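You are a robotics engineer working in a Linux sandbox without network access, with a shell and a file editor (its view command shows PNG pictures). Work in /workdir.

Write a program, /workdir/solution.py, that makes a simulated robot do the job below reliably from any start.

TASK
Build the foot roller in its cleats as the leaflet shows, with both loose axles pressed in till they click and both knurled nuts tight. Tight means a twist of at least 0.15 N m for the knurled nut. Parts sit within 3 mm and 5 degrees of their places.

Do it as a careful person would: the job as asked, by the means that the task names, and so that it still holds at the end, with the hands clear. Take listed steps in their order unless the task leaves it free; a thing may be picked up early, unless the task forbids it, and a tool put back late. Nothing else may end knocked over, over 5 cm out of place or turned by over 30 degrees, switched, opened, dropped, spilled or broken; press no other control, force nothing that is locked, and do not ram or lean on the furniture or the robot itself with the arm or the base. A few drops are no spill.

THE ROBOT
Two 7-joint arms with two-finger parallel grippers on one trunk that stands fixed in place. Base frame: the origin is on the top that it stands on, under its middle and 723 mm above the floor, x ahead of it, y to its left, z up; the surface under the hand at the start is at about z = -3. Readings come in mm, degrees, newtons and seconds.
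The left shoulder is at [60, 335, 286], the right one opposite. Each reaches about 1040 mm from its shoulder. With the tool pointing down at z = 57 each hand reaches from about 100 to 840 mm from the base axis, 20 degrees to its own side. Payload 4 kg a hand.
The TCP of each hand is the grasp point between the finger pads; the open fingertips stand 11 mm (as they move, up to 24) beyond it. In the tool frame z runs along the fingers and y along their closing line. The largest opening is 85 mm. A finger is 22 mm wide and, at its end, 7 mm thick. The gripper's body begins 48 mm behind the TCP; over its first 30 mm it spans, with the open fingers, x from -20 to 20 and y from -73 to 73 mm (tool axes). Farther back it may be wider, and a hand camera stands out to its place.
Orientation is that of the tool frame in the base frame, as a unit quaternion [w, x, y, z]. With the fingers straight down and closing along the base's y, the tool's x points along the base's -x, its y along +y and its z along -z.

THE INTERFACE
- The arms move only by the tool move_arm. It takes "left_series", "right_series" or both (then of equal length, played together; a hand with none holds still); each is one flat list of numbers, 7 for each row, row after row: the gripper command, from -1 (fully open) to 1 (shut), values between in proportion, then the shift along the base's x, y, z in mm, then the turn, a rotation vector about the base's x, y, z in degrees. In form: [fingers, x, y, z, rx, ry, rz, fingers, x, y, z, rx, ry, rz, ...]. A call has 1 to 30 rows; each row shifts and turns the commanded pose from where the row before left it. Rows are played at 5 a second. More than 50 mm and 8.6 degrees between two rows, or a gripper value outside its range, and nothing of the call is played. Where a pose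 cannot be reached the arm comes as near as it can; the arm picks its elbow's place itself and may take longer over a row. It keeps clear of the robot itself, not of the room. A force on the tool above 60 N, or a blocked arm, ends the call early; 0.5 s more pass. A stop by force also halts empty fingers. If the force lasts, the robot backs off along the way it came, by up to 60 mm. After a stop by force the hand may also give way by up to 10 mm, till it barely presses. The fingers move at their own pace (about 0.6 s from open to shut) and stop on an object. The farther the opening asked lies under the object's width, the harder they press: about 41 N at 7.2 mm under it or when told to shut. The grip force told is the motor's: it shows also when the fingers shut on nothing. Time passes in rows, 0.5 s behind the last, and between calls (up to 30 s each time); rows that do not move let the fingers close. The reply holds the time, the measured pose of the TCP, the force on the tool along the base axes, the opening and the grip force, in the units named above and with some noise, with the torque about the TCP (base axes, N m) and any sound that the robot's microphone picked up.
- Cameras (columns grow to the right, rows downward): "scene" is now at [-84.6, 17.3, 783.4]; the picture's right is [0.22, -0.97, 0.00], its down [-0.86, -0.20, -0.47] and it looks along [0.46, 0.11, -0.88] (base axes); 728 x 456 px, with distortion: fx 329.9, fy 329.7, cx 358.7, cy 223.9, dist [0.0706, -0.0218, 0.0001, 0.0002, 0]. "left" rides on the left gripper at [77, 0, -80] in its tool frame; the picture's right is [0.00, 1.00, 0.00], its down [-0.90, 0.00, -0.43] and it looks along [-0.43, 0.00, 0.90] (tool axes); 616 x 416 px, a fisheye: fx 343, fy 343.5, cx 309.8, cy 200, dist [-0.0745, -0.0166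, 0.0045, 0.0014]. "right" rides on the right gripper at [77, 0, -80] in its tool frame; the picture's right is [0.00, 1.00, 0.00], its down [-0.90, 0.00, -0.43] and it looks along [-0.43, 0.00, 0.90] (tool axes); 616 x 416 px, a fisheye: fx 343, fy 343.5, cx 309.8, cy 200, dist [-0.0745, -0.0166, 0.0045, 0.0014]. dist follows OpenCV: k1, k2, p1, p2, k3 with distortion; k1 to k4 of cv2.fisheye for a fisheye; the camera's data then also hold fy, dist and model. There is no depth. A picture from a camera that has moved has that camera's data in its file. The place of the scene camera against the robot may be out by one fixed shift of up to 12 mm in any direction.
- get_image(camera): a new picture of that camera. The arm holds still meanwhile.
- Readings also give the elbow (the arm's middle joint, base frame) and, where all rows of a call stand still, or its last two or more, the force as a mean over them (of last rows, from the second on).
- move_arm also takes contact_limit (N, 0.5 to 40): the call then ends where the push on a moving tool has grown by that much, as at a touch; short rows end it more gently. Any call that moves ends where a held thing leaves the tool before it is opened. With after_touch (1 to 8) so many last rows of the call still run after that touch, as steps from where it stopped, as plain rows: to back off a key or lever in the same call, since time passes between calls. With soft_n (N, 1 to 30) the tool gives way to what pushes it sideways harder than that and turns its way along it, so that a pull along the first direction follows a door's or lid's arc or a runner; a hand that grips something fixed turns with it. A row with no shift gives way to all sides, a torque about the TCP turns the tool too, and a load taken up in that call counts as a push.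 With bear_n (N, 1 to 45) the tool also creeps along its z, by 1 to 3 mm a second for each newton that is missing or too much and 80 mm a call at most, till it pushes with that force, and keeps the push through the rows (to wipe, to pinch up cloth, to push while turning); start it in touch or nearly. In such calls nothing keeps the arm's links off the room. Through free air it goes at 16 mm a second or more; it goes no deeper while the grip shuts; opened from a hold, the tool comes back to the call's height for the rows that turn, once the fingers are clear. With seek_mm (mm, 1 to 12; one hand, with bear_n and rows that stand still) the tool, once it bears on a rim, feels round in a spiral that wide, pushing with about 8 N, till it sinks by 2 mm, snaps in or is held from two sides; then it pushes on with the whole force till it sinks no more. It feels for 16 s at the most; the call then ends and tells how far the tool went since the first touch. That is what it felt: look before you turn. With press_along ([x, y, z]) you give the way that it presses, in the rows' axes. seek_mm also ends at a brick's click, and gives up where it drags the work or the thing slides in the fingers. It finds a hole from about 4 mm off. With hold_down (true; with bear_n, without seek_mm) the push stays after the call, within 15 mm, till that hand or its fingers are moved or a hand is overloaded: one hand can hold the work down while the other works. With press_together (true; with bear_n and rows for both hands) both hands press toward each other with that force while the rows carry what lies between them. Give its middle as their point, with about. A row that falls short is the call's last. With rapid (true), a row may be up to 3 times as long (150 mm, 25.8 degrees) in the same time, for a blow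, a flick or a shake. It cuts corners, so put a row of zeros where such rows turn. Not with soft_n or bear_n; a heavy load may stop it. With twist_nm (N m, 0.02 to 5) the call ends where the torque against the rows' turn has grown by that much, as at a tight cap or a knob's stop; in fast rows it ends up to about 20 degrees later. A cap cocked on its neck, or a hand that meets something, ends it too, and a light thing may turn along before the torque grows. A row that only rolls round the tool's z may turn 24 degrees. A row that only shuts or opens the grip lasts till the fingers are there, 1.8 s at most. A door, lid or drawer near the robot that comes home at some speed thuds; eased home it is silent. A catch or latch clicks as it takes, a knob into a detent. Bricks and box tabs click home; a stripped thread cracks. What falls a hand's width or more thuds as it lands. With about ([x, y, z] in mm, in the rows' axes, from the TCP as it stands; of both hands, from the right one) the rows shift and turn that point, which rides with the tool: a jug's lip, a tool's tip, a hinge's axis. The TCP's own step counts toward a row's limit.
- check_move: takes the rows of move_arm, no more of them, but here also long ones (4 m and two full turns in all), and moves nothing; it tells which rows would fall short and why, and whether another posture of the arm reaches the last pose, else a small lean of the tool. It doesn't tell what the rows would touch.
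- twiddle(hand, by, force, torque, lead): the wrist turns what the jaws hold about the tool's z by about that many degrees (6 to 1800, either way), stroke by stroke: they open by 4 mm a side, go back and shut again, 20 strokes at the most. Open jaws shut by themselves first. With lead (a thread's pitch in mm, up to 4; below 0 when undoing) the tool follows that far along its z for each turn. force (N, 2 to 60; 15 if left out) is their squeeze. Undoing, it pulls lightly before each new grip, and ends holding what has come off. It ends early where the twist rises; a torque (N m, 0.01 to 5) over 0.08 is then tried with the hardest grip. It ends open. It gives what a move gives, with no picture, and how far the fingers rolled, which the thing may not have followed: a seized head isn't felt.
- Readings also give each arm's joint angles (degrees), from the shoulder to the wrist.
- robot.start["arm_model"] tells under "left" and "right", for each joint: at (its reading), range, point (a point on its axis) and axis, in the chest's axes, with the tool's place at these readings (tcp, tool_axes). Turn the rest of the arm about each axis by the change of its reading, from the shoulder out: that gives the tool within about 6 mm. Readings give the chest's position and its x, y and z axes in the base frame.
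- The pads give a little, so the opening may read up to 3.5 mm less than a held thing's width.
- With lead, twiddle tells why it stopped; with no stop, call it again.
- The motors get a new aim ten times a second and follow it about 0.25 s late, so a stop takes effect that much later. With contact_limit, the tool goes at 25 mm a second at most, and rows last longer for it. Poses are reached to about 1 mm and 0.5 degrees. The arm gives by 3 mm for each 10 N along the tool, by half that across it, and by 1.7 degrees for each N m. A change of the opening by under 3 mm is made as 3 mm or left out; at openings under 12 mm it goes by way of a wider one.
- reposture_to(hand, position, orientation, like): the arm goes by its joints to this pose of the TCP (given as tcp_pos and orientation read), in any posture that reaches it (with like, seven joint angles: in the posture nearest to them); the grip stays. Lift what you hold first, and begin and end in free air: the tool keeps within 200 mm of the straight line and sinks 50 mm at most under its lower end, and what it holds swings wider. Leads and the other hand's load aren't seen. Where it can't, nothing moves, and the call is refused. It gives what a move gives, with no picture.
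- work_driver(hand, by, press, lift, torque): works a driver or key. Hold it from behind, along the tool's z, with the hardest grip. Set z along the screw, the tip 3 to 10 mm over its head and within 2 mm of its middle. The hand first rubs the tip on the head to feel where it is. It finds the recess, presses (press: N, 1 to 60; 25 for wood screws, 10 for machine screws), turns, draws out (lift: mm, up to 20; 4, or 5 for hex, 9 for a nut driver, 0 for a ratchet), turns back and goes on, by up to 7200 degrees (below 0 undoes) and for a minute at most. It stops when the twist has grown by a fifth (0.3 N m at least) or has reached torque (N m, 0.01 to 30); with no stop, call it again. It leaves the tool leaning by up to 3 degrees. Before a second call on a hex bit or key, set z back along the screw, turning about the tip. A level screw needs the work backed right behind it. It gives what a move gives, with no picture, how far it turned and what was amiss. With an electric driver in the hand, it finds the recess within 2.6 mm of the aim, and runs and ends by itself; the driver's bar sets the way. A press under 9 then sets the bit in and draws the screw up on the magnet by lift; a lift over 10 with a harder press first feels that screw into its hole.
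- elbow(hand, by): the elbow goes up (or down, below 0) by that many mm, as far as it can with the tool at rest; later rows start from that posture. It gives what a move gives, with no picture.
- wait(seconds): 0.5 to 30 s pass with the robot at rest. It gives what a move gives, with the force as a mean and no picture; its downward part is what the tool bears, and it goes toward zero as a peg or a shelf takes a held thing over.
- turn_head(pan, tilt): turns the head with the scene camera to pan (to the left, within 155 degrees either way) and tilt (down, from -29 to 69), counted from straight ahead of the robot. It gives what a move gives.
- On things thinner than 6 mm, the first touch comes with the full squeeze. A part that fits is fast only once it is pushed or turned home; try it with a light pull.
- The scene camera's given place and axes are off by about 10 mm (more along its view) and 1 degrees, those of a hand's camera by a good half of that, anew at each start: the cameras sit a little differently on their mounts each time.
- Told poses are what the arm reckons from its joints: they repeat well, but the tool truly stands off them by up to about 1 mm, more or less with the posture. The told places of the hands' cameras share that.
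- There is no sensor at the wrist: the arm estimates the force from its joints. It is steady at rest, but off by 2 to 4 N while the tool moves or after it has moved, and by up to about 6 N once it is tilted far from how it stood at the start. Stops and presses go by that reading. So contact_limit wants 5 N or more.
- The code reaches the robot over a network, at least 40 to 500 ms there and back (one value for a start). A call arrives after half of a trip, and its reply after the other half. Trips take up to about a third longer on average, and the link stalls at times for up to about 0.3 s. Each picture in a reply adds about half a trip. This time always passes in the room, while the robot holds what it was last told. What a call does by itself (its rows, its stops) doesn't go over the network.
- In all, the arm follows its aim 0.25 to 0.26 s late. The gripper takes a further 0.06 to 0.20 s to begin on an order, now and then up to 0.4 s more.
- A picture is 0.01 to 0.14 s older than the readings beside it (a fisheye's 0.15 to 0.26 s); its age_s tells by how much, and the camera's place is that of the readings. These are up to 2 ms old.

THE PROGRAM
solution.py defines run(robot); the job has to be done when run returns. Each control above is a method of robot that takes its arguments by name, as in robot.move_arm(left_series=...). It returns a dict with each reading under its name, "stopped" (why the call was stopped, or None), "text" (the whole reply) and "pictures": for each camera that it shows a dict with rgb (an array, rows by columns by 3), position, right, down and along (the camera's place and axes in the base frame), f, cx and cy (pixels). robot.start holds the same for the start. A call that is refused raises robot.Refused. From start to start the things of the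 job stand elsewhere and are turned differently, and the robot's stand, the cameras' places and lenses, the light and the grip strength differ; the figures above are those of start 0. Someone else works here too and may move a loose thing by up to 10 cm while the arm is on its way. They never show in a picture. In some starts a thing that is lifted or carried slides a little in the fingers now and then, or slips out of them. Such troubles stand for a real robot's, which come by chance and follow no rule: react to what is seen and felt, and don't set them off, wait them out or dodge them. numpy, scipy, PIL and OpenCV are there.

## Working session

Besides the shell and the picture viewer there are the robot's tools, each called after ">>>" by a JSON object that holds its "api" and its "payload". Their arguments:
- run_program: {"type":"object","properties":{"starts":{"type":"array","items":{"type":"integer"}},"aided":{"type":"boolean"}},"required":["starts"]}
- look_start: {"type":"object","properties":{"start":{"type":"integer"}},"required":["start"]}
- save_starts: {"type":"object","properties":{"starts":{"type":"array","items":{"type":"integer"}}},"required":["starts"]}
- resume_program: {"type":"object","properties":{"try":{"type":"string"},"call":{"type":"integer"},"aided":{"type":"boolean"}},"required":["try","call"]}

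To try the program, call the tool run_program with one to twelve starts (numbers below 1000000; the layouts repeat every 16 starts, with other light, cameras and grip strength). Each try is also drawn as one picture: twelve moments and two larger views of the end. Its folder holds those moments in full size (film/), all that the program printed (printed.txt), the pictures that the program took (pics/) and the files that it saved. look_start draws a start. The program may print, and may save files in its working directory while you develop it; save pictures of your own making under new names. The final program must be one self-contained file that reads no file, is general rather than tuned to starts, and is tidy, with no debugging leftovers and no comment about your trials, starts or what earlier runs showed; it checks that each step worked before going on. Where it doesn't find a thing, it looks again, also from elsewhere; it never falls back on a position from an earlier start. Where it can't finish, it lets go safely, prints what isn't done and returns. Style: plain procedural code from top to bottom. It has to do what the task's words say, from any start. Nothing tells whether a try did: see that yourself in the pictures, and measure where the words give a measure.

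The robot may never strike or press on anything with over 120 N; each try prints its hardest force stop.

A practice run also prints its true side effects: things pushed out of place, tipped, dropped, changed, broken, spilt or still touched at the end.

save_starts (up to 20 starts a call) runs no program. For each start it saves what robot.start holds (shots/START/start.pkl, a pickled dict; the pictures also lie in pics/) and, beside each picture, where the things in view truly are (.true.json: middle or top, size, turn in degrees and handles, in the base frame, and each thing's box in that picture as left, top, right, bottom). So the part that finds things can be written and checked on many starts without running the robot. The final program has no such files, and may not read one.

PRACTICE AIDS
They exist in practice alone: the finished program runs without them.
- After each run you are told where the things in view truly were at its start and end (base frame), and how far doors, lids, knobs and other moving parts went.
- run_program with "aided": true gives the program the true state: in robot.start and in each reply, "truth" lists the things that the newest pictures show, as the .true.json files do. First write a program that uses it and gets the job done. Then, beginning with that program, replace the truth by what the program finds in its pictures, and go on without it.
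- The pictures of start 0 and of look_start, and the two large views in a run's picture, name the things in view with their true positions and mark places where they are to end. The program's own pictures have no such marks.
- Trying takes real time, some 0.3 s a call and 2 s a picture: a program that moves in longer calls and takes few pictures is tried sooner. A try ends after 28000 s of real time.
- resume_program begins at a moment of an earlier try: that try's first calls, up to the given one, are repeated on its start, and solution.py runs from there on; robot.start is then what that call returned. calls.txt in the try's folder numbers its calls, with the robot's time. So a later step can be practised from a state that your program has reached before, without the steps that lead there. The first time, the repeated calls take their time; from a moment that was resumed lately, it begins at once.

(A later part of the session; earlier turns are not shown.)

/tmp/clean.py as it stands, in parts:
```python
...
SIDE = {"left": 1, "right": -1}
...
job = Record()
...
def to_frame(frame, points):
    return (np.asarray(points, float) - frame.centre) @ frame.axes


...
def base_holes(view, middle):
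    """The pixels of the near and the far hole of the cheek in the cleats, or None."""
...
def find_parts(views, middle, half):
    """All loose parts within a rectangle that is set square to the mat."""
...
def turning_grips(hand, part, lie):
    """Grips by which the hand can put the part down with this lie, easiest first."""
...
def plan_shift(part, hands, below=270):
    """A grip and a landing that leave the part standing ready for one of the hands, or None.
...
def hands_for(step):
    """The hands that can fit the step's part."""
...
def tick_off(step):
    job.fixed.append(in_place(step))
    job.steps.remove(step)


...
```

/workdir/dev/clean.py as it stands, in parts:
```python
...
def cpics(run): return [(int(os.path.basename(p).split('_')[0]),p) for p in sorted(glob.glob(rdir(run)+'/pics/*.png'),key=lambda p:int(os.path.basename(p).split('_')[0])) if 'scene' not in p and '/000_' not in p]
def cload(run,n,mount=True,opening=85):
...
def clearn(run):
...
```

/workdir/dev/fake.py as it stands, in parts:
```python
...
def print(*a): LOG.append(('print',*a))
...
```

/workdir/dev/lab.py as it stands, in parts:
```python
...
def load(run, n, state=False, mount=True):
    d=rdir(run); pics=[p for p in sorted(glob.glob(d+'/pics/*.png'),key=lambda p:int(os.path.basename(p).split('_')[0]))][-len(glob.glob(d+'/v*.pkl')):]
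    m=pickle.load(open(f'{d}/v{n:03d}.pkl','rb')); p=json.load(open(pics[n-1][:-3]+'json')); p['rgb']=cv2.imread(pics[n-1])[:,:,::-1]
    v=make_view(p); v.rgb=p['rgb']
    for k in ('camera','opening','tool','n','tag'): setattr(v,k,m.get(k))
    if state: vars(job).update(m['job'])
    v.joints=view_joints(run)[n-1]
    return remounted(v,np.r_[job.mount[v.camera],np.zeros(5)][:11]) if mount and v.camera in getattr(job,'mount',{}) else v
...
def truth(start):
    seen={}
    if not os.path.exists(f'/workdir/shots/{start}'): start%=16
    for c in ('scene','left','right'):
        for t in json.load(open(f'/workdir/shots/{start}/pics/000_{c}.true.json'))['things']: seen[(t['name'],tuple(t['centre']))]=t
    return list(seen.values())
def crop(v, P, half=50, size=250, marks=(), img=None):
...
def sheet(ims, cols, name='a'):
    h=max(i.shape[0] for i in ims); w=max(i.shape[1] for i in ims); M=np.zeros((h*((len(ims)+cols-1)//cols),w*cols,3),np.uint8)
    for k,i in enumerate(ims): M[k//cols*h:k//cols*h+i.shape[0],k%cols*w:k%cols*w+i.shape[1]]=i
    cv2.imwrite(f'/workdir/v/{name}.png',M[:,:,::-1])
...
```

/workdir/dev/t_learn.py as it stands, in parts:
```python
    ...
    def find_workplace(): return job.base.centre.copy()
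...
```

```bash
cd /workdir && cat > /tmp/a.py <<'E'
exec(open('/workdir/dev/clean.py').read())
run='044_start90'
q=clearn(run); print(q[:30])
pickle.dump({k:v for k,v in vars(job).items() if k!='now'},open(f'/workdir/runs/{run}/c85.pkl','wb'))
for t in truth(90): print(t['name'],t['centre'])
ims=[cv2.imread(f'/workdir/runs/{run}/film/05_266s.png')[:,:,::-1]]+[cload(run,n).rgb for n in (114,219,329)]
sheet(ims,2)
E
python3 /tmp/a.py
```

```text
mount [ 3.89  4.39  4.49 -0.24  0.37  0.46  0.01  0.01  0.03 -0.01 -0.05] holes [322.6   68.56 372.24  57.05  25.84] worst [0.16 0.24 0.08 0.16 0.11 0.17 0.16 0.07 0.1 ] pitch 50.96 yaw -13.04
   doubt 1.1 [7, 11, 16, 22, 27, 31, 38, 42, 53]
mount [ 4.5   2.11  7.48  0.13 -0.39  0.3   1.12 -0.03 -0.06  0.01  0.15] holes [322.15  66.5  371.34  55.18  34.2 ] worst [0.37 0.34 0.28 0.45 0.3  0.84 0.32 1.1  4.19] pitch 50.48 yaw -12.96
   doubt 1.16 [64, 68, 73, 79, 84, 87, 95, 98, 109]
scale 0.98 mat [364.62   7.72  14.41] [155.57 418.42] left-right [0.68 1.96 0.  ]
   socket 0.18 axle 0.19 5
   socket 0.19 axle 0.28 4
   long cheek [369.59 162.87  21.28] [-0.01  0.    1.  ] 0.52
   hues [-0.31 -0.29 -0.28 -0.26 -0.25 -0.24 -0.2  -0.15  0.11  0.11  0.11  0.11  0.11  0.12  0.12  0.15  0.28  0.32] -0.02
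   poor nut [ 416.85 -225.8    27.43] match 0.31 grow 1.18 tilt 90.0
   poor fluted [300.5   -6.    27.42] match 0.25 grow 0.28 tilt 0.0
   poor nut [ 288.3  -314.08   24.19] match 0.24 grow 0.64 tilt 0.0
   poor grooved [ 309.12 -252.94   32.  ] match 0.24 grow 0.12 tilt 0.0
   poor grooved [ 346.82 -399.51   32.23] match 0.22 grow 0.04 tilt 0.0
   poor nut [ 400.6  -296.26   24.21] match 0.2 grow 0.42 tilt 0.0
   seen cheek [369.59 162.87  22.22] match  grow  hue  tilt 0.0  
   seen nut [569.8  415.81  13.77] match 0.85 grow -0.86 hue 0.28 tilt 90.0 [0.18 0.98 0.  ] [ 0.53 -0.97 -0.12]
   seen fluted [214.42 125.51  19.86] match 0.79 grow -0.14 hue -0.21 tilt 26.0  
   seen fluted [390.73 475.61  17.44] match 0.62 grow -0.24 hue -0.24 tilt 90.0  
   seen fluted [460.43 230.54  27.8 ] match 0.61 grow 0.17 hue -0.31 tilt 0.0  
   seen fluted [439.67 380.25  27.76] match 0.61 grow 0.17 hue -0.28 tilt 0.0  
   seen fluted [485.73 432.55  14.1 ] match 0.61 grow -0.2 hue -0.26 tilt 0.0  
   seen fluted [594.09 329.35  27.68] match 0.56 grow -0.04 hue -0.24 tilt 0.0  
   seen fluted [535.82 232.43  27.72] match 0.5 grow 0.08 hue -0.29 tilt 0.0  
   seen grooved [136.87 -87.62  18.09] match 0.44 grow -0.47 hue 0.15 tilt 90.0  
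   seen nut [ 480.62 -300.32   15.05] match 0.41 grow -1.13 hue 0.33 tilt 26.0 [ 0.43 -0.07  0.9 ] [-0.83 -0.78 -0.76 -0.65 -0.45]
   seen grooved [212.14 -14.87  31.69] match 0.39 grow 0.02 hue 0.12 tilt 0.0  
   seen grooved [ 175.3  -228.82   31.68] match 0.34 grow -1.17 hue 0.11 tilt 90.0  
[114, 158, 161, 165, 168, 171, 174, 181, 184, 188, 191, 194, 197, 203, 219, 228, 232, 235, 238, 241, 244, 251, 254, 257, 260, 264, 267, 277, 287, 290]
fluted roller [391.0, 475.0, 14.0]
fluted roller [440.0, 380.0, 24.0]
fluted roller [215.0, 125.0, 17.0]
fluted roller [486.0, 432.0, 10.0]
fluted roller [537.0, 233.0, 24.0]
fluted roller [303.0, -3.0, 24.0]
fluted roller [595.0, 329.0, 24.0]
fluted roller [461.0, 231.0, 24.0]
grooved roller [139.0, -84.0, 14.0]
grooved roller [215.0, -11.0, 28.0]
grooved roller [178.0, -224.0, 28.0]
grooved roller [312.0, -250.0, 28.0]
grooved roller [351.0, -400.0, 28.0]
grooved roller [291.0, -315.0, 28.0]
drilled cheek [370.0, 163.0, 18.0]
wooden axle [422.0, -226.0, 78.0]
```

View /workdir/v/a.png

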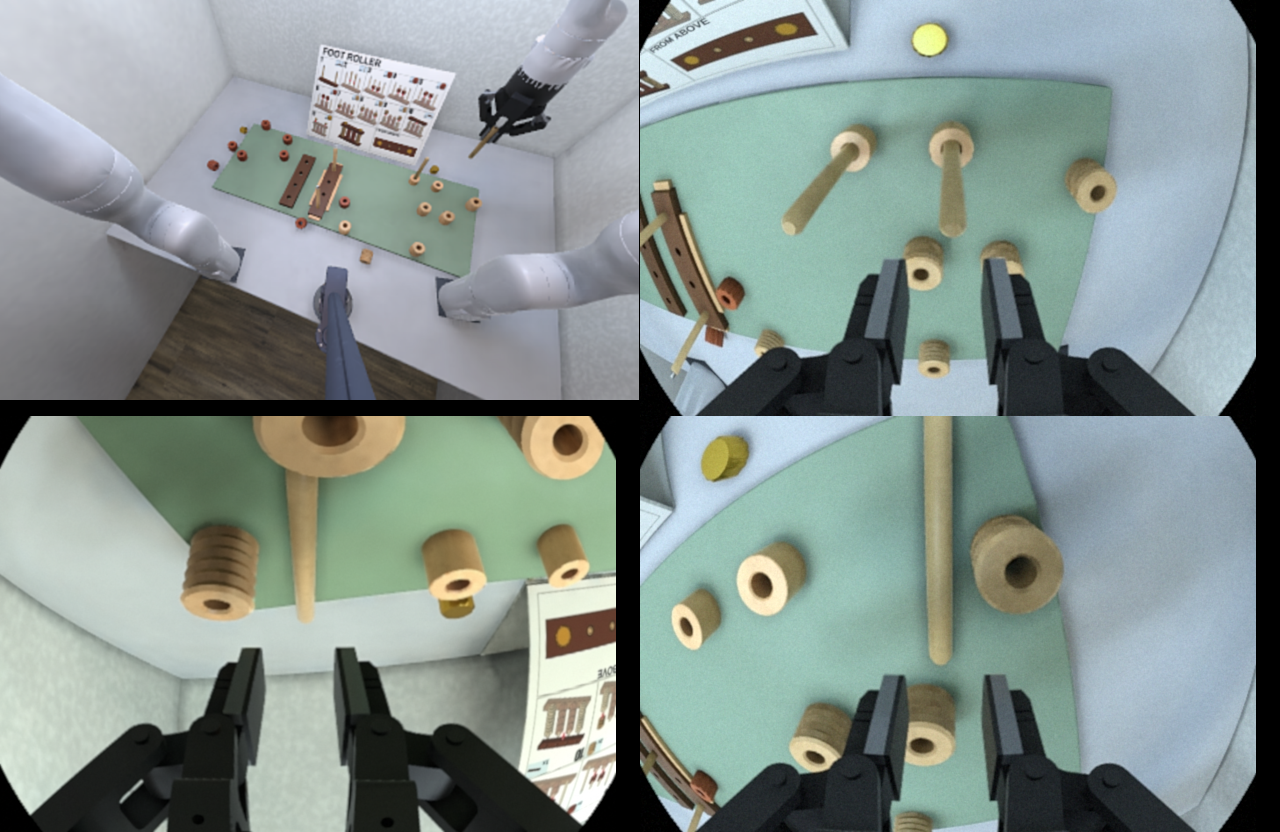

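```bash
cd /workdir && cat > /tmp/a.py <<'E'
exec(open('/workdir/dev/clean.py').read())
run='044_start90'
_fm=fit_mount; S={}
def fit_mount(hand,sights,middle):
    S[hand]=(sights,middle); return _fm(hand,sights,middle)
_fp=find_parts; find_parts=lambda *a: []
q=clearn(run)
sights,middle=S['right']
print(middle)
ims=[crop(v,px.mean(axis=0),90,300,[(px,(255,0,0))]) for v,px in sights]
sheet(ims,4)
_fm('right',sights[:-1],middle)
E
python3 /tmp/a.py
```

```text
mount [ 3.89  4.39  4.49 -0.24  0.37  0.46  0.01  0.01  0.03 -0.01 -0.05] holes [322.6   68.56 372.24  57.05  25.84] worst [0.16 0.24 0.08 0.16 0.11 0.17 0.16 0.07 0.1 ] pitch 50.96 yaw -13.04
   doubt 1.1 [7, 11, 16, 22, 27, 31, 38, 42, 53]
mount [ 4.5   2.11  7.48  0.13 -0.39  0.3   1.12 -0.03 -0.06  0.01  0.15] holes [322.15  66.5  371.34  55.18  34.2 ] worst [0.37 0.34 0.28 0.45 0.3  0.84 0.32 1.1  4.19] pitch 50.48 yaw -12.96
   doubt 1.16 [64, 68, 73, 79, 84, 87, 95, 98, 109]
scale 0.98 mat [364.62   7.72  14.41] [155.57 418.42] left-right [0.68 1.96 0.  ]
[343.07  36.31  24.  ]
mount [ 2.76 -2.33 11.81 -0.24 -0.03  0.39 -0.   -0.04  0.01 -0.04  0.  ] holes [322.85  68.21 372.41  56.85  27.51] worst [0.08 0.12 0.18 0.09 0.08 0.14 0.12 0.1 ] pitch 50.85 yaw -12.92
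```

View /workdir/v/a.png

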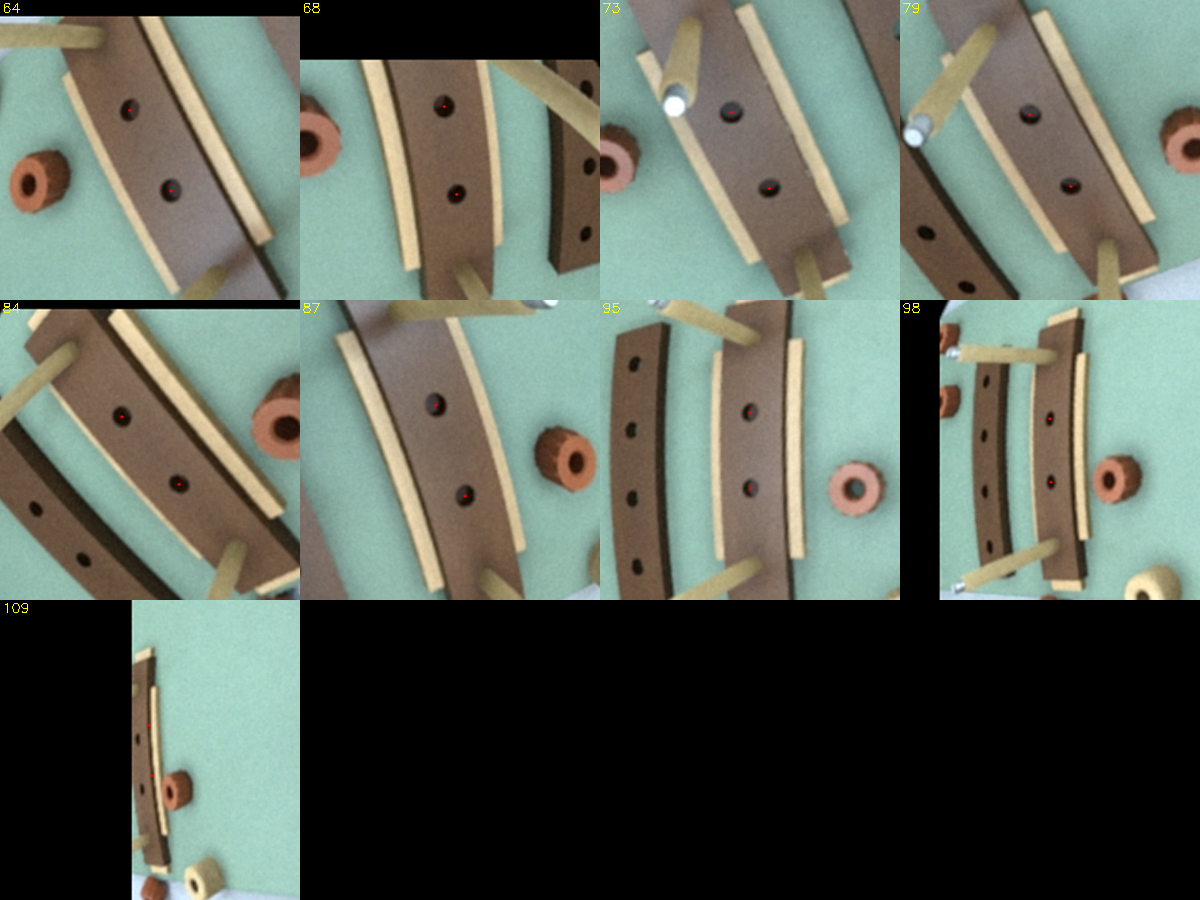

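```bash
cd /workdir && cat runs/044_start93/printed.txt; ls runs/044_start93/pics | grep png | tr '\n' ' ' | cut -c1-900; echo; cat runs/044_start92/printed.txt;  cat > /tmp/a.py <<'E'
exec(open('/workdir/dev/clean.py').read())
run='044_start93'
q=clearn(run); print(q[:40])
pickle.dump({k:v for k,v in vars(job).items() if k!='now'},open(f'/workdir/runs/{run}/first.pkl','wb'))
ims=[cv2.resize(cload(run,n).rgb,None,fx=0.65,fy=0.65) for n in q[:15]]
sheet(ims,4)
E
python3 /tmp/a.py
```

```text
Mishap: the right arm was stopped (stopped (right hand): the held thing left the tool; the commanded pose is now the measured one)
Mishap: no axle is to be had
Mishap: no axle is to be had
Mishap: no axle is to be had
Mishap: no axle is to be had
Mishap: no axle is to be had
Mishap: no axle is to be had
Mishap: no axle is to be had
Not done: still to be fitted: axle, fluted, fluted, fluted, fluted, fluted, fluted, fluted, fluted, grooved, grooved, grooved, grooved, grooved, grooved, cheek, nut, nut
000_left.png 000_right.png 000_scene.png 006_left.png 009_left.png 013_left.png 019_left.png 023_left.png 026_left.png 030_left.png 033_left.png 037_left.png 040_left.png 044_left.png 047_left.png 055_right.png 058_right.png 065_right.png 073_right.png 079_right.png 083_right.png 086_right.png 090_right.png 093_right.png 096_right.png 100_right.png 103_right.png 108_right.png 125_right.png 136_right.png 139_right.png 142_right.png 145_right.png 149_right.png 152_right.png 159_left.png 162_left.png 165_left.png 169_left.png 172_left.png 175_left.png 179_left.png 182_left.png 185_left.png 188_left.png 191_left.png 195_left.png 201_right.png 204_right.png 208_right.png 211_right.png 214_right.png 217_right.png 221_right.png 224_right.png 227_right.png 230_right.png 233_right.png 236_right.png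 243_left.png 246_left.png 249_left.png 253_left.png 256_left.png 259_left.png 264_left.png 267_left

Mishap: the left arm was stopped (stopped (left hand): the held thing left the tool; the commanded pose is now the measured one)
Mishap: no fluted is to be had
Mishap: no fluted is to be had
Mishap: no fluted is to be had
Mishap: no fluted is to be had
Mishap: no fluted is to be had
Mishap: no fluted is to be had
Mishap: no fluted is to be had
Not done: still to be fitted: fluted, grooved, grooved, grooved, grooved, grooved, grooved, cheek, nut, nut
mount [-1.42 -3.99 -0.17 -0.58 -0.13 -0.25  0.    0.04 -0.04  0.02 -0.  ] holes [283.1  249.86 333.57 252.91  28.81] worst [0.12 0.12 0.14 0.17 0.15 0.22 0.22 0.19 0.29] pitch 50.55 yaw 3.46
   doubt 1.27 [6, 9, 13, 19, 23, 30, 33, 37, 47]
mount [ 8.   -4.54  5.73  0.16  0.11  0.42 -0.02  0.02 -0.03 -0.06  0.02] holes [283.59 249.67 334.05 252.58  28.01] worst [0.19 0.16 0.37 0.14 0.12 0.18 0.27 0.08 0.15] pitch 50.54 yaw 3.31
   doubt 1.09 [55, 58, 65, 73, 79, 83, 90, 93, 103]
scale 0.97 mat [340.55 204.46  12.86] [155.04 417.  ] left-right [-0.48  0.26  0.  ]
   socket 0.72 axle 0.54 3
   socket 0.75 axle 0.46 4
   long cheek [380.09 481.21  20.84] [-0.    0.04  1.  ] 0.69
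   hues [-0.23 -0.22 -0.19 -0.19 -0.18 -0.18 -0.18 -0.17  0.14  0.18  0.18  0.19  0.19  0.19  0.21  0.28] -0.02
   seen axle [463.98 -75.23  79.44] match  grow  hue  tilt 0.0 [0. 0. 1.] 
   seen axle [460.06  -2.38  79.44] match  grow  hue  tilt 0.0 [0. 0. 1.] 
   seen cheek [380.09 481.21  20.63] match  grow  hue  tilt 0.0  
   seen fluted [326.13 645.75  15.86] match 0.88 grow -0.14 hue -0.22 tilt 90.0  
   seen fluted [493.38 529.34  18.46] match 0.86 grow 0.17 hue -0.19 tilt 26.0  
   seen fluted [259.08 632.45  19.58] match 0.84 grow -0.13 hue -0.19 tilt 36.0  
   seen grooved [225.39 -29.4   30.48] match 0.82 grow 0.21 hue 0.18 tilt 0.0  
   seen nut [160.72 626.3   14.77] match 0.81 grow -0.5 hue 0.21 tilt 36.0 [-0.02  0.59  0.81] [-0.77 -0.46 -0.63]
   seen grooved [313.25 178.05  30.39] match 0.8 grow 0.22 hue 0.19 tilt 0.0  
   seen nut [527.22 -84.93   9.01] match 0.79 grow -0.89 hue 0.27 tilt 0.0 [-0. -0.  1.] [-0.98 -0.96 -0.85 -0.7 ]
   seen grooved [391.91 151.61  30.38] match 0.77 grow 0.2 hue 0.19 tilt 0.0  
   seen grooved [355.86  67.33  30.4 ] match 0.76 grow 0.21 hue 0.18 tilt 0.0  
   seen grooved [ 246.06 -147.24   30.55] match 0.73 grow 0.25 hue 0.18 tilt 0.0  
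   seen fluted [469.97 587.77  26.03] match 0.69 grow -0.09 hue -0.18 tilt 0.0  
   seen grooved [169.49  47.68  16.89] match 0.68 grow -0.03 hue 0.13 tilt 0.0  
   seen fluted [244.21 437.17  26.2 ] match 0.64 grow 0.1 hue -0.17 tilt 0.0  
   seen fluted [463.57 462.27  26.13] match 0.62 grow 0.02 hue -0.16 tilt 0.0  
   seen fluted [413.41 644.38  12.43] match 0.6 grow -0.1 hue -0.23 tilt 0.0  
   seen fluted [315.86 424.32  26.21] match 0.57 grow 0.04 hue -0.19 tilt 0.0  
[108, 125, 136, 139, 142, 145, 149, 152, 159, 162, 165, 169, 172, 175, 179, 182, 185, 188, 191, 195, 201, 204, 208, 211, 214, 217, 221, 224, 227, 230, 233, 236, 243, 246, 249, 253, 256, 259, 264, 267]
```

View /workdir/v/a.png

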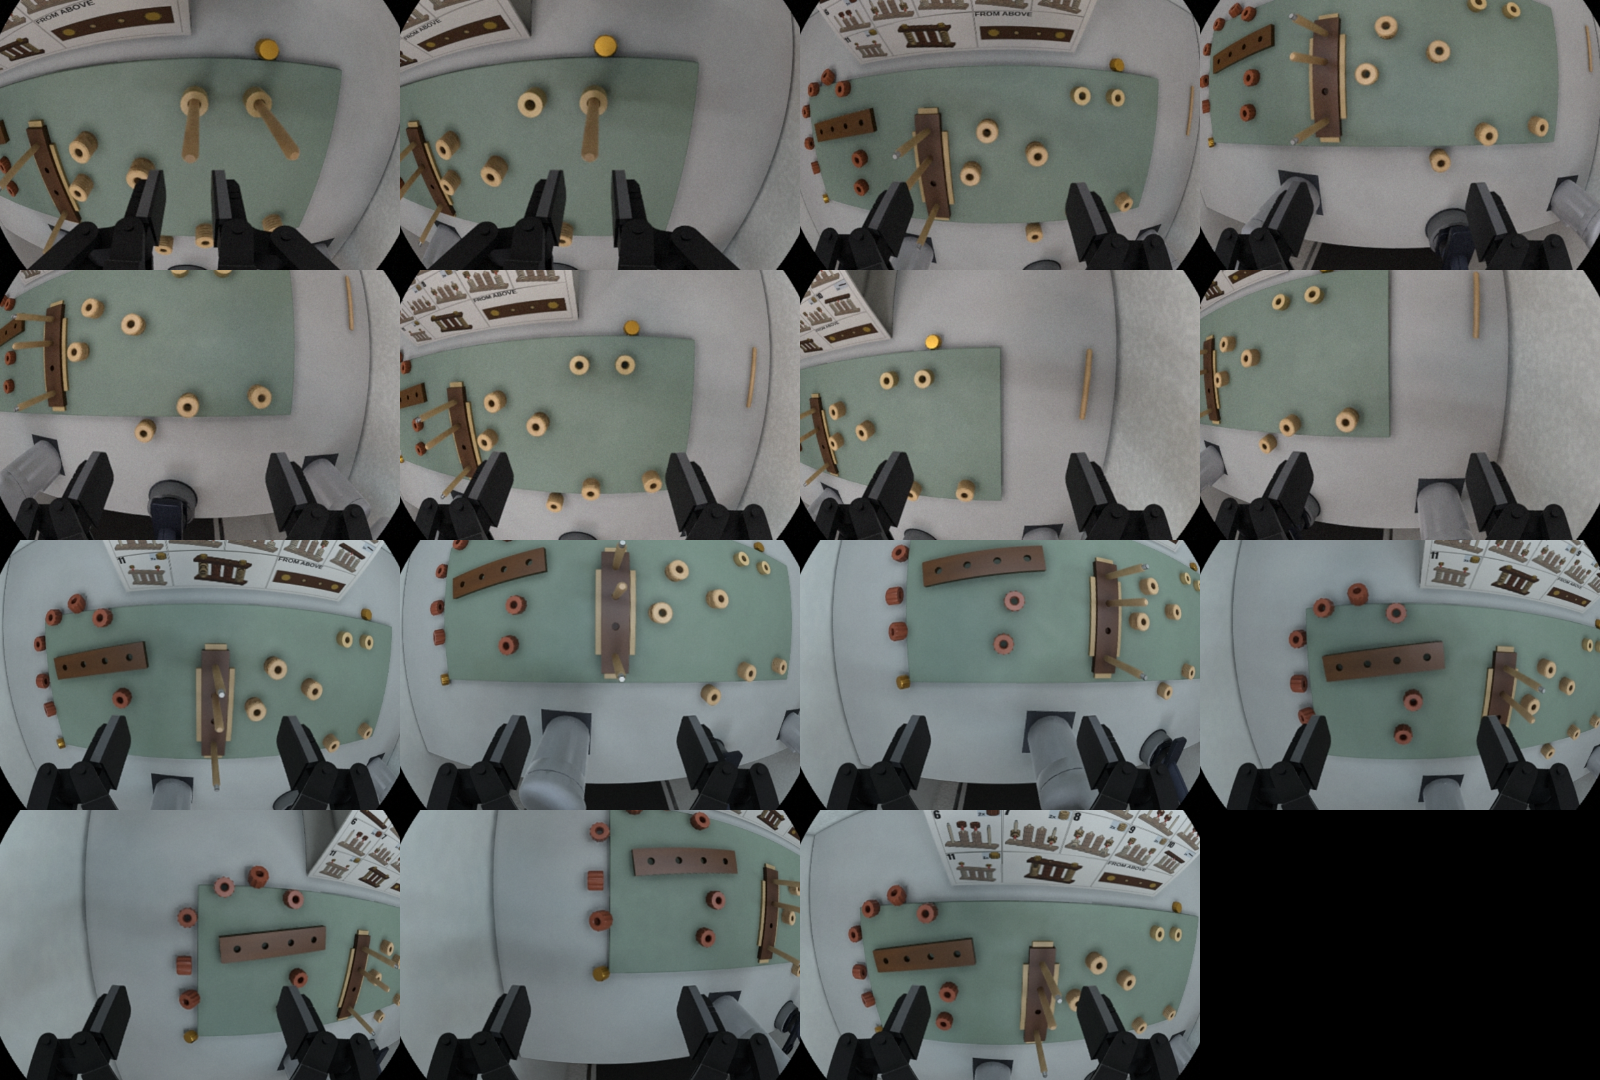

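```bash
cd /workdir && cat dev/t_mc.py; cat dev/t_plan.py; cat dev/drops.py; cat dev/slips.py; cat > /tmp/a.py <<'E'
exec(open('/workdir/dev/clean.py').read())
run='044_start93'
vars(job).update(pickle.load(open(f'/workdir/runs/{run}/first.pkl','rb')))
job.now=pickle.load(open('/workdir/shots/93/start.pkl','rb'))
tick_off(job.steps[0])
views=[cload(run,n) for n in (136, 139, 142, 145, 149, 152, 159, 162, 165, 169, 172, 175)]
job.parts=find_parts(views, job.mat.centre, job.mat.half + 200)
for p in job.parts:
    if p.kind=='axle':
        print(to_frame(job.mat,p.centre), job.mat.half, plan_shift(p,hands_for(job.steps[0])))
        for h in SIDE:
            for lie in (0,90): print(h,lie,len(list(turning_grips(h,p,lie))))
E
python3 /tmp/a.py
```

```text
# t_mc.py seed kind where count : random poses through the planner
exec(open('/workdir/dev/fake.py').read())
rng=np.random.default_rng(int(sys.argv[1])); ATTEMPTS=2
for spec in sys.argv[2:]:
  kind,where,N=spec.split(':'); C=Counter(); n=0; T=0
  while n<int(N):
    run=rng.choice(RUNS); fresh(run)
    k=rng.choice([i for i,s in enumerate(job.steps) if s.kind==kind])
    for s in job.steps[:k]:
        tick_off(s); job.parts.pop(min((i for i,p in enumerate(job.parts) if p.kind==s.kind),key=lambda i:length(job.parts[i].centre-job.base.centre)))
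    del job.steps[1:]; p=job.parts.pop(rng.choice([i for i,p in enumerate(job.parts) if p.kind==kind]))
    for q in job.parts:
        if q.kind==kind: q.kind='x'
    for _ in range(200):
        if where=='frame': c=from_frame(job.base,[rng.uniform(-140,140)*(0.5 if kind=='cheek' else 1),rng.uniform(-1,1)*(95 if kind in OFF_MIDDLE else 65),0])
        elif where=='moved': c=p.centre+rng.uniform(40,100)*about_z(rng.uniform(0,360))[:,0]
        else: c=p.centre+rng.uniform()*(job.base.centre-p.centre)+rng.normal(0,25,3)
        if kind=='cheek': q=make_part(kind,[*c[:2],job.base.centre[2]],about_z(job.mat.yaw+rng.normal(0,5))[:,0])
        else:
            W=ways_to_rest(kind,c); W=W[1:7] if kind=='axle' else W; q=W[0] if rng.uniform()<0.35 and kind!='axle' else W[rng.integers(len(W))]
            if tilt_of(q)>85: q.axes=about_z(rng.uniform(0,360))@q.axes
            elif rng.uniform()<0.4: flip(q)
        q.centre[2]+=0.01
        if gap(part_balls(q),obstacles())>-0.1 and gap(part_balls(q),obstacles()[2:])>0.7 and (kind!='cheek' or ground_level(c)>job.table): break
    else: continue
    job.parts.append(q); n+=1; t=time.time(); build(); T=max(T,time.time()-t); S=summary()
    C['fail' if job.steps else sum(a[0]=='shift' for a in S)]+=1
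    if job.steps or any('Mishap' in a[0] for a in S):
        O=obstacles(q)[2:]; g=[gap(part_balls(q),[o]) for o in O]; i=int(np.argmin(g)); m=to_frame(job.mat,q.centre)
        _print('  FAIL' if job.steps else '  ok',run[9:],q.centre[:2].round(),'base',to_frame(job.base,q.centre)[:2].round(),'off mat',(np.abs(m[:2])-job.mat.half).max().round(),'t',round(angle_between(q.axes[:,2],UP)),'y',round(heading(q.axes[:,0 if kind=='cheek' else 2])-job.mat.yaw),'near',['leaf','post','post'][i] if i<3 else O[i].kind,round(g[i]),{a[0][8:22] for a in S if 'Mishap' in a[0]},flush=True)
  _print(spec,dict(C),round(T),flush=True)
exec(open('/workdir/dev/fake.py').read())
for run in RUNS[int(sys.argv[1])::2]:
    fresh(run); t=time.time(); H=Counter((s.kind,*hands_for(s)) for s in job.steps if len(hands_for(s))<2); S=[float(seat(h,s,UP*20).stroke) for s in job.steps[-2:] for h in SIDE]
    build(); withdraw(); _print(run,len(job.steps),round(time.time()-t),dict(H),S if min(S)<287 else '',summary(),flush=True)
# where slipped parts left the hand, and where they came to lie
exec(open('/workdir/dev/tw.py').read().split('def series')[0])
for d in sorted(glob.glob('runs/'+sys.argv[1]+'*')):
    r=os.path.basename(d); T=trace(r); ev=[c for c in T if 'left the tool' in T[c].stop]
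    if not ev: continue
    M=metas(r)
    for c in ev:
        e=T[c]; before=[m for m in M if m['clock']<e.t]; A=[m for m in before if m['tag'][:2]=='A '][-1]; after=[m for m in M if m['clock']>e.t][:12]
        kind=A['tag'][2:]; J=A['job']; known=[p.centre for p in J['parts']+J['fixed'] if getattr(p,'kind','')==kind]
        new={(tuple(t['centre']),t['tilt']) for m in after for t in (m['truth'] or []) if kind in t['name'] and all(length(k-t['centre'])>8 for k in known)}
        print(r[4:],c,e.name[:4],kind,'after %.0fs'%(e.t-A['clock']),'from',to_frame(J['base'],A['tool'].centre).round(),'at',to_frame(J['base'],e.p).round(),'->',[(to_frame(J['base'],p).round().tolist(),t) for p,t in new][:3])
exec(open('/workdir/dev/lab.py').read())
for d in sorted(sum((glob.glob(f'/workdir/runs/{a}_start*') for a in sys.argv[1:]),[])):
    run=os.path.basename(d); L=open(d+'/log.txt').read().split('\n'); TR=open(d+'/trace.txt').read().split('\n'); first_state(run)
    def S(lines):
        o=[]
        for x in lines:
            if '  seen ' in x: o.append((x.split()[4],np.array(re.findall(r'\[([^\]]*)\]',x)[1].split(),float),float(re.search(r'tilt (\S+)',x)[1])))
            elif o: break
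        return o
    for i,l in enumerate(L):
        if 'TROUBLE' in l and ('left the tool' in l or 'slipped' in l):
            H=[x for x in L[:i] if ' held [' in x]; h=[x for x in L[:i] if 'hover' in x or 'blind' in x][-1]; k=h.split()[5 if 'hover' in h else 4]
            c=max(int(t.split()[0]) for t in TR[:int(l.split()[1][1:])] if 'left the tool' in t); t=TR[c-1]; p=np.array(eval(re.search(r'\[[^\]]*\]',t)[0])); 
            ch=int(H[-1].split()[1][1:]); p0=np.array(eval(re.search(r'\[[^\]]*\]',TR[ch-1])[0]))
            new=[(to_frame(job.base,q)[:2].round(),round(tl),round(length(q[:2]-p[:2]))) for kk,q,tl in S(L[i:]) if kk==k and min(length(q-r) for _,r,_ in S(L[i::-1]))>5]
            print(run.replace('_start','.'),k,'lift#',len(H),'after',round(float(t.split()[1])-float(TR[ch-1].split()[1])),'s gone',round(length(p-p0)),'at',to_frame(job.base,p).round(),'->',*[f'{a} t{b} rolled {c}' for a,b,c in new])
   long cheek [380.04 481.22  20.61] [-0.    0.04  1.  ] 0.7
   long axle [ 465.13 -363.8     6.77] [-0.06 -1.    0.  ] 0.78
   seen cheek [380.04 481.22  20.63] match  grow  hue  tilt 0.0  
   seen axle [ 465.13 -363.8     6.77] match 0.78 grow -0.36 hue  tilt 89.85 [ 1.   -0.01 -0.  ] [ nan 0.25 0.5  1.25 0.5 ]
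   seen fluted [325.83 645.78  15.84] match 0.85 grow -0.28 hue -0.22 tilt 90.0  
   seen nut [527.25 -85.12   8.99] match 0.83 grow -0.82 hue 0.27 tilt 0.0 [-0. -0.  1.] [-0.99 -0.95 -0.86 -0.72]
   seen grooved [355.66  67.35  30.43] match 0.82 grow 0.21 hue 0.19 tilt 0.0  
   seen fluted [258.68 632.4   19.58] match 0.81 grow -0.08 hue -0.19 tilt 36.0  
   seen nut [160.66 626.4   14.74] match 0.81 grow -0.54 hue 0.21 tilt 36.0 [-0.02  0.59  0.81] [-0.75 -0.45 -0.61]
   seen fluted [493.34 529.36  18.49] match 0.8 grow 0.14 hue -0.19 tilt 26.0  
   seen grooved [168.93  47.5   16.8 ] match 0.78 grow -0.05 hue 0.14 tilt 0.0  
   seen grooved [313.11 178.13  30.45] match 0.76 grow 0.22 hue 0.18 tilt 0.0  
   seen grooved [391.82 151.69  30.36] match 0.75 grow 0.22 hue 0.18 tilt 0.0  
   seen grooved [225.12 -29.5   30.53] match 0.75 grow 0.18 hue 0.17 tilt 0.0  
   seen grooved [ 245.81 -147.26   30.48] match 0.74 grow 0.23 hue 0.19 tilt 0.0  
   seen fluted [469.96 587.86  26.04] match 0.7 grow -0.11 hue -0.18 tilt 0.0  
   seen fluted [315.53 424.32  26.18] match 0.7 grow 0.12 hue -0.18 tilt 0.0  
   seen fluted [463.51 462.16  26.11] match 0.69 grow 0.05 hue -0.13 tilt 0.0  
   seen fluted [244.01 437.07  26.2 ] match 0.67 grow 0.1 hue -0.18 tilt 0.0  
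   seen fluted [413.35 644.45  12.44] match 0.62 grow -0.16 hue -0.21 tilt 0.0  
[  90.84 -574.62   -6.09] [155.04 417.  ] None
left 0 0
left 90 0
right 0 0
right 90 0
```

```bash
cd /workdir && ls runs | sed 's/_start.*//' | uniq -c | tr '\n' ' '; python3 dev/slips.py 018 020 021 022 026 032 033 034 2>&1 | cut -c1-200; for d in runs/035* runs/044*; do echo $d $(grep -c "left the tool\|slipped" $d/printed.txt) $(grep -c Mishap $d/printed.txt); done | awk '$3>0'; cat dev/fake.py; cat dev/t_resurvey.py
```

```text
      1 002       1 003       2 006       1 007       1 008       1 009       1 010       1 011       1 012       1 013       1 014       1 015       1 016       2 017       4 018       1 019      12 020      12 021      12 022       1 023      12 024       1 025       8 026       1 027       1 028       1 029       1 030       1 031       8 032       1 033       1 034      12 035       1 037       1 038       1 039       1 040       1 041      12 044 018.1 fluted lift# 11 after 5 s gone 164 at [-30. 282.  74.] -> [  6. 304.] t0 rolled 42
018.1 nut lift# 26 after 5 s gone 282 at [125.   9. 203.] -> [186.  64.] t87 rolled 82
020.11 fluted lift# 13 after 4 s gone 53 at [ 64. 230.  70.] -> [ 76. 202.] t0 rolled 31
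020.11 fluted lift# 53 after 2 s gone 56 at [ 36. 202.  77.] ->
020.12 fluted lift# 3 after 4 s gone 152 at [ 102. -158.  155.] -> [  90. -133.] t0 rolled 27
020.12 grooved lift# 14 after 5 s gone 344 at [ 85. -40. 182.] -> [ -89. -129.] t0 rolled 195 [ 87. -44.] t0 rolled 4 [-89. 107.] t75 rolled 228
020.12 grooved lift# 17 after 3 s gone 87 at [  69. -113.   84.] -> [ 73. -89.] t0 rolled 24
020.13 fluted lift# 13 after 16 s gone 117 at [-33. 330.  71.] -> [-29. 329.] t0 rolled 4
020.13 nut lift# 22 after 6 s gone 305 at [153. -94. 170.] -> [ 97. -39.] t88 rolled 78
020.13 nut lift# 24 after 7 s gone 147 at [ 13. 253. 110.] -> [  9. 255.] t0 rolled 4
020.13 nut lift# 25 after 6 s gone 101 at [ -4. 257.  98.] -> [  6. 259.] t0 rolled 10
020.14 grooved lift# 13 after 6 s gone 272 at [  37. -231.  296.] -> [  37. -238.] t0 rolled 7
020.14 nut lift# 28 after 5 s gone 78 at [  6. 250.  55.] -> [-14. 287.] t12 rolled 43
020.5 fluted lift# 6 after 5 s gone 310 at [ 44.  40. 162.] -> [44. 50.] t0 rolled 10
020.5 fluted lift# 10 after 4 s gone 183 at [165. 272. 149.] -> [163. 294.] t0 rolled 23
020.5 cheek lift# 22 after 4 s gone 177 at [ 38.  68. 189.] -> [37. 68.] t2 rolled 1
021.10 fluted lift# 8 after 6 s gone 234 at [ 70. 187. 127.] -> [ 72. 198.] t0 rolled 11
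021.10 grooved lift# 18 after 13 s gone 123 at [ -76. -128.   72.] -> [ -84. -133.] t0 rolled 9
021.10 nut lift# 27 after 5 s gone 114 at [110. 221. 128.] -> [ 47. 221.] t90 rolled 64
021.11 axle lift# 2 after 6 s gone 301 at [ -11. -471.  311.] -> [  64. -536.] t90 rolled 99
021.11 fluted lift# 8 after 4 s gone 55 at [ 85. 243.  80.] ->
021.11 fluted lift# 18 after 2 s gone 56 at [-26. 329.  76.] -> [ -7. 319.] t90 rolled 21
021.11 grooved lift# 23 after 5 s gone 82 at [ -52. -194.  108.] -> [ -67. -197.] t0 rolled 15
021.11 nut lift# 30 after 6 s gone 127 at [162. 246. 111.] -> [153. 233.] t0 rolled 16
021.18 fluted lift# 6 after 1 s gone 55 at [156. 182.  80.] ->
021.18 grooved lift# 16 after 7 s gone 318 at [  44. -222.  221.] -> [  33. -196.] t90 rolled 28
021.5 nut lift# 21 after 2 s gone 55 at [ 231. -330.   65.] -> [ 237. -336.] t0 rolled 9
021.6 grooved lift# 16 after 5 s gone 82 at [ -89. -408.   61.] -> [ -81. -515.] t90 rolled 107
022.18 grooved lift# 15 after 5 s gone 216 at [ -23. -163.  161.] -> [  -2. -171.] t90 rolled 22
022.18 grooved lift# 19 after 8 s gone 321 at [ 129. -160.  265.] -> [ 137. -176.] t0 rolled 17
022.23 cheek lift# 19 after 6 s gone 299 at [ 54. 138. 309.] -> [ 54. 139.] t0 rolled 0
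022.26 fluted lift# 6 after 2 s gone 55 at [147. 208.  80.] ->
022.26 grooved lift# 15 after 3 s gone 91 at [ -57. -283.  104.] -> [ -81. -302.] t0 rolled 30
022.26 nut lift# 26 after 10 s gone 414 at [-50.  71. 283.] -> [-59.  88.] t90 rolled 19
022.31 grooved lift# 15 after 4 s gone 195 at [  91. -265.  156.] -> [  90. -280.] t0 rolled 15
022.33 fluted lift# 3 after 8 s gone 315 at [ 47. -57. 247.] -> [ 92. -77.] t0 rolled 50
022.34 grooved lift# 15 after 11 s gone 429 at [  92. -306.  291.] -> [  55. -246.] t90 rolled 71
022.34 grooved lift# 16 after 12 s gone 58 at [  57. -223.   72.] -> [  43. -244.] t0 rolled 25
022.34 nut lift# 23 after 5 s gone 113 at [ 77. 154. 118.] -> [ 62. 188.] t90 rolled 37
026.35 cheek lift# 29 after 2 s gone 55 at [  53. -105.   72.] ->
026.37 nut lift# 22 after 5 s gone 111 at [ 93. 191. 126.] -> [ 96. 184.] t0 rolled 7
026.37 nut lift# 24 after 5 s gone 208 at [ 144. -218.  163.] ->
026.40 grooved lift# 16 after 4 s gone 168 at [ -60. -196.  154.] -> [ -59. -210.] t0 rolled 15
032.49 fluted lift# 10 after 3 s gone 57 at [-99. 410.  64.] -> [-127.  414.] t90 rolled 29
runs/035_start71 3 3
runs/035_start74 2 2
runs/035_start75 0 10
runs/035_start76 1 1
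runs/035_start78 0 1
runs/035_start80 2 6
runs/035_start81 1 1
runs/035_start82 1 1
runs/044_start85 1 2
runs/044_start88 1 2
runs/044_start89 0 1
runs/044_start90 0 9
runs/044_start92 1 8
runs/044_start93 1 8
# a robot that does exactly what it is told, for trying the planner offline
exec(open('/workdir/dev/lab.py').read())
import copy
from collections import Counter
LOG=[]
def say(*a): LOG.append(a)
def log(*a): pass
full=checkpoint=log
_DEV.conf={}; _DEV.calls=0; _DEV.t=0
class Fake:
    class Refused(Exception): pass
    def __init__(s):
        s.q={h:stations(h)[-1] for h in SIDE}; s.p={h:arm_pose(h,s.q[h]) for h in SIDE}; s.w=dict.fromkeys(SIDE,85.); s.breadth=0
    def reply(s):
        r={'stopped':None,'clock':0}
        for h in SIDE:
            x,y,z,w=Rotation.from_matrix(s.p[h].axes).as_quat()
            r.update({h+'_tcp_pos':s.p[h].centre,h+'_orientation':[w,x,y,z],h+'_joint angles':s.q[h],h+'_grip_width':s.w[h],h+'_wrist_force':[0,0,0],h+'_finger_force':50})
        return r
    def move_arm(s,**k):
        h='left' if 'left_series' in k else 'right'
        for row in np.reshape(k[h+'_series'],(-1,7)):
            s.p[h]=Record(centre=s.p[h].centre+row[1:4],axes=turn_matrix(row[4:])@s.p[h].axes); s.w[h]=(1-row[0])/2*FULL_OPENING or s.breadth
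        q=posture(h,s.p[h])
        if q is None: LOG.append(('limit',h,s.p[h].centre.round()))
        else: s.q[h]=q
        return s.reply()
    def reposture_to(s,hand,position,orientation,like):
        w,x,y,z=orientation; s.p[hand]=Record(centre=np.array(position),axes=Rotation.from_quat([x,y,z,w]).as_matrix()); s.q[hand]=np.array(like); return s.reply()
def look_closely(grip):
    if width(grip.hand)>grip.opening+3: set_fingers(grip.hand,grip.opening)
    travel(grip.hand,grip.over); set_fingers(grip.hand,grip.opening); job.robot.breadth=grip.breadth; return grip.part
def mischief(fit): return lambda hand,step,home: move(hand,shifted(home,max(lead_in(step)-90,0)*UP))
def survey(shift):
    for hand in sorted(SIDE,key=job.parked.get):
        n=len(views_of_half(hand,shift))
        if n<6: LOG.append(('views',hand,n))
def look(hand): return 1
def look_on_work(): pass
def inspect(part): part.doubtful=False
def fresh(run,old=False):
    first_state(run); job.parts=job.parts if old else pickle.load(open(f'/workdir/dev/parts/{run}.pkl','rb')); upgrade(); job.robot=Fake(); job.now=job.robot.reply(); job.aim={h:tool(h) for h in SIDE}; job.parked=dict.fromkeys(SIDE,True); job.faults=[]; LOG.clear()
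_print=print
def print(*a): LOG.append(('print',*a))
def summary(): return [(a[0].strip(),*a[1:2]) if 'shift' in a[0] else a[1:] if a[0]=='print' else a for a in LOG if a[0].strip() in ('shift','print','limit','views')]
def stage(run,k):
    fresh([r for r in RUNS if r.endswith('start%d'%run)][0])
    for s in job.steps[:k]:
        tick_off(s); job.parts.pop(min((i for i,p in enumerate(job.parts) if p.kind==s.kind),key=lambda i:length(job.parts[i].centre-job.base.centre)))
    del job.steps[1:]; job.parts=[p for p in job.parts if p.kind!=job.steps[0].kind]
def sg(g): return g.hand[0],round(wrap(heading(g.pose.axes[:,0])+180-job.mat.yaw)),round(angle_between(g.pose.axes[:,0],UP)-90),round(getattr(g,'then',0)),g.offset.round().tolist(),round(float(g.room),1)
_travel=travel
def travel(hand,goal):
    q0=joints_of(hand); p0=tool(hand)
    try: return _travel(hand,goal)
    except Trouble:
        _print('   STUCK',hand,'held',job.held[hand] is not None)
        for q in (joints_of(hand),posture(hand,goal)):
            p=arm_pose(hand,q); O=obstacles()+surroundings(hand); G=[hand_room(hand,p,[o]) for o in O]; i=int(np.argmin(G))
            _print('     ',p.centre.round(),q.round(),'room',round(arm_room(hand,q,surroundings(hand))),round(G[i],1),i,O[i].kind,'w',round(width(hand)),[swing_is_clear(hand,s,q) for s in stations(hand)])
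        raise
exec(open('/workdir/dev/lab.py').read())
def say(*a): pass
runs=[os.path.basename(d) for d in sorted(glob.glob('/workdir/runs/02[1246]_*')+glob.glob('/workdir/runs/032_*')) if os.path.exists(d+'/v024.pkl')]
N=0
for run in runs:
    M=metas(run); groups=[]
    for m in M:
        if m['tag'] not in('cal','survey') and 'survey' in m['tag']:
            if groups and groups[-1][-1]==m['n']-1 and len(groups[-1])<12: groups[-1].append(m['n'])
            else: groups.append([m['n']])
    for g in groups[:4]:
        if len(g)<10: continue
        vars(job).clear(); V=[load(run,n,state=True) for n in g]
        mat=job.mat=box(from_frame(job.base,MAT_MIDDLE*job.scale),job.base.axes,MAT_SIZE/2*job.scale); mat.yaw=heading(mat.axes[:,0])
        P=find_parts(V,mat.centre,mat.half+200); N+=1
        out=[f'{k} {count_of(k,P)}/{count_of(k,job.steps)}' for k in SIZES if count_of(k,P)!=count_of(k,job.steps)]
        if out: print(run,g[0],*out,flush=True)
print(N)
```

```bash
cd /workdir && cat dev/ed.py dev/t_learn.py; df -h /workdir | tail -1; cat > dev/mk_sights.py <<'E'
# gathers the hole sightings of all recorded tries
exec(open('/workdir/dev/clean.py').read())
def say(*a): pass
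F='/workdir/dev/sights2.pkl'; S=pickle.load(open(F,'rb')) if os.path.exists(F) else {}
for d in sorted(glob.glob('/workdir/runs/0[2-9]*_start*')):
    run=os.path.basename(d); k=run.split('start')[1]
    if run<'021' or (run,'left') in S or not os.path.exists(f'/workdir/shots/{k}') or len(cpics(run))<24 or cpics(run)[0][0]>15 or 'left' not in cpics(run)[0][1]: continue
    vars(job).clear(); job.now=pickle.load(open(f"/workdir/shots/{k}/start.pkl",'rb')); job.mount={}
    try: c=find_workplace()
    except Exception as e: print(run,e); continue
    for hand in SIDE:
        V=[cload(run,n) for n,p in [x for x in cpics(run) if hand in os.path.basename(x[1])][:12]]; out=[]
        for v in V:
            px=base_holes(v,c)
            if px is not None: out.append((Record(**{a:b for a,b in vars(v).items() if a in('centre','axes','lens','camera','tool','joints','n')}),px))
        S[run,hand]=(out,c,job.mat)
pickle.dump(S,open(F,'wb')); print(len(S))
E
```

```text
import re
def sub(f, a, b):
    f='/workdir/src/'+f+'.py'; s=open(f).read(); assert s.count(a)==1,(f,a,s.count(a)); open(f,'w').write(s.replace(a,b))
def func(f, name, new):
    f='/workdir/src/'+f+'.py'; s=open(f).read(); m=re.search(r'^def '+name+r'\(.*?(?=^\n\n|\Z)', s, re.S|re.M); assert m,(f,name)
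    open(f,'w').write(s[:m.start()]+new.lstrip('\n')+s[m.end():] if new else s[:m.start()]+s[m.end()+2:])
# offline: recalibrate from recorded views, and find the parts
exec(open('/workdir/dev/lab.py').read())
def say(*a): pass
runs=[os.path.basename(d) for d in sorted(glob.glob('/workdir/runs/02[246]_*')) if os.path.exists(d+'/v024.pkl')]
for run in sys.argv[2:] or runs[int(sys.argv[1])::2]:
    first_state(run); M=metas(run); old=job.parts; oldbase=job.base; cl=job.top['right'].centre.copy(); start=int(run.split('start')[1])
    def find_workplace(): return job.base.centre.copy()
    def calibrate(hand,cleats):
        V=[load(run,m['n'],mount=False) for m in M if m['camera']==hand and m['tag'] in('cal','survey')]
        S=[(v,base_holes(v,cl)) for v in V]; S=[s for s in S if s[1] is not None]
        fit=fit_mount(hand,S,cl); job.mount[hand]=fit.mount; job.doubts.append(round(float(fit.doubt),2))
        job.top[hand]=Record(centre=(fit.near+fit.far)/2,axes=about_z(heading(fit.far-fit.near)),scale=length(fit.far-fit.near)/52)
        return [v for v in V if v.tag=='survey']
    job.doubts=[]; job.sockets=[]; learn_workplace()
    T=[t for t in truth(start) if any(w in SIZES for w in t['name'].split()) and length(np.array(t['centre'])-oldbase.centre)>20] if start<60 else []
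    line=run[4:]+f' doubt {job.doubts} dbase {job.base.centre-oldbase.centre}'
    for P in (old,job.parts):
        E=np.array([min((p.centre-t['centre'] for p in P),key=length) for t in T]).reshape(-1,3); E=E[length(E)<15]
        line+=f" | n {len(P)} match {np.mean([p.match for p in P if p.kind in('fluted','grooved','nut')]):.2f} axles {np.array([p.match for p in P if p.kind=='axle'])}"
        if len(E): line+=f" xy {np.sqrt((E[:,:2]**2).sum(1).mean()):.1f} z {E[:,2].mean():.1f}"
    print(line,flush=True)
/dev/vda        252G  5.7G   76G   7% /
```

>>> {"api": "save_starts", "payload": {"starts": [71,72,73,74,76,77,78,79,81,82,83,84,85,86,87,88,89,91,94]}}

```text
shots/71: start.pkl, pics/000_scene.true.json, pics/000_right.true.json, pics/000_left.true.json
shots/72: start.pkl, pics/000_scene.true.json, pics/000_right.true.json, pics/000_left.true.json
shots/73: start.pkl, pics/000_scene.true.json, pics/000_right.true.json, pics/000_left.true.json
shots/74: start.pkl, pics/000_scene.true.json, pics/000_right.true.json, pics/000_left.true.json
shots/76: start.pkl, pics/000_scene.true.json, pics/000_right.true.json, pics/000_left.true.json
shots/77: start.pkl, pics/000_scene.true.json, pics/000_right.true.json, pics/000_left.true.json
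shots/78: start.pkl, pics/000_scene.true.json, pics/000_right.true.json, pics/000_left.true.json
shots/79: start.pkl, pics/000_scene.true.json, pics/000_right.true.json, pics/000_left.true.json
shots/81: start.pkl, pics/000_scene.true.json, pics/000_right.true.json, pics/000_left.true.json
shots/82: start.pkl, pics/000_scene.true.json, pics/000_right.true.json, pics/000_left.true.json
shots/83: start.pkl, pics/000_scene.true.json, pics/000_right.true.json, pics/000_left.true.json
shots/84: start.pkl, pics/000_scene.true.json, pics/000_right.true.json, pics/000_left.true.json
shots/85: start.pkl, pics/000_scene.true.json, pics/000_right.true.json, pics/000_left.true.json
shots/86: start.pkl, pics/000_scene.true.json, pics/000_right.true.json, pics/000_left.true.json
shots/87: start.pkl, pics/000_scene.true.json, pics/000_right.true.json, pics/000_left.true.json
shots/88: start.pkl, pics/000_scene.true.json, pics/000_right.true.json, pics/000_left.true.json
shots/89: start.pkl, pics/000_scene.true.json, pics/000_right.true.json, pics/000_left.true.json
shots/91: start.pkl, pics/000_scene.true.json, pics/000_right.true.json, pics/000_left.true.json
shots/94: start.pkl, pics/000_scene.true.json, pics/000_right.true.json, pics/000_left.true.json
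```

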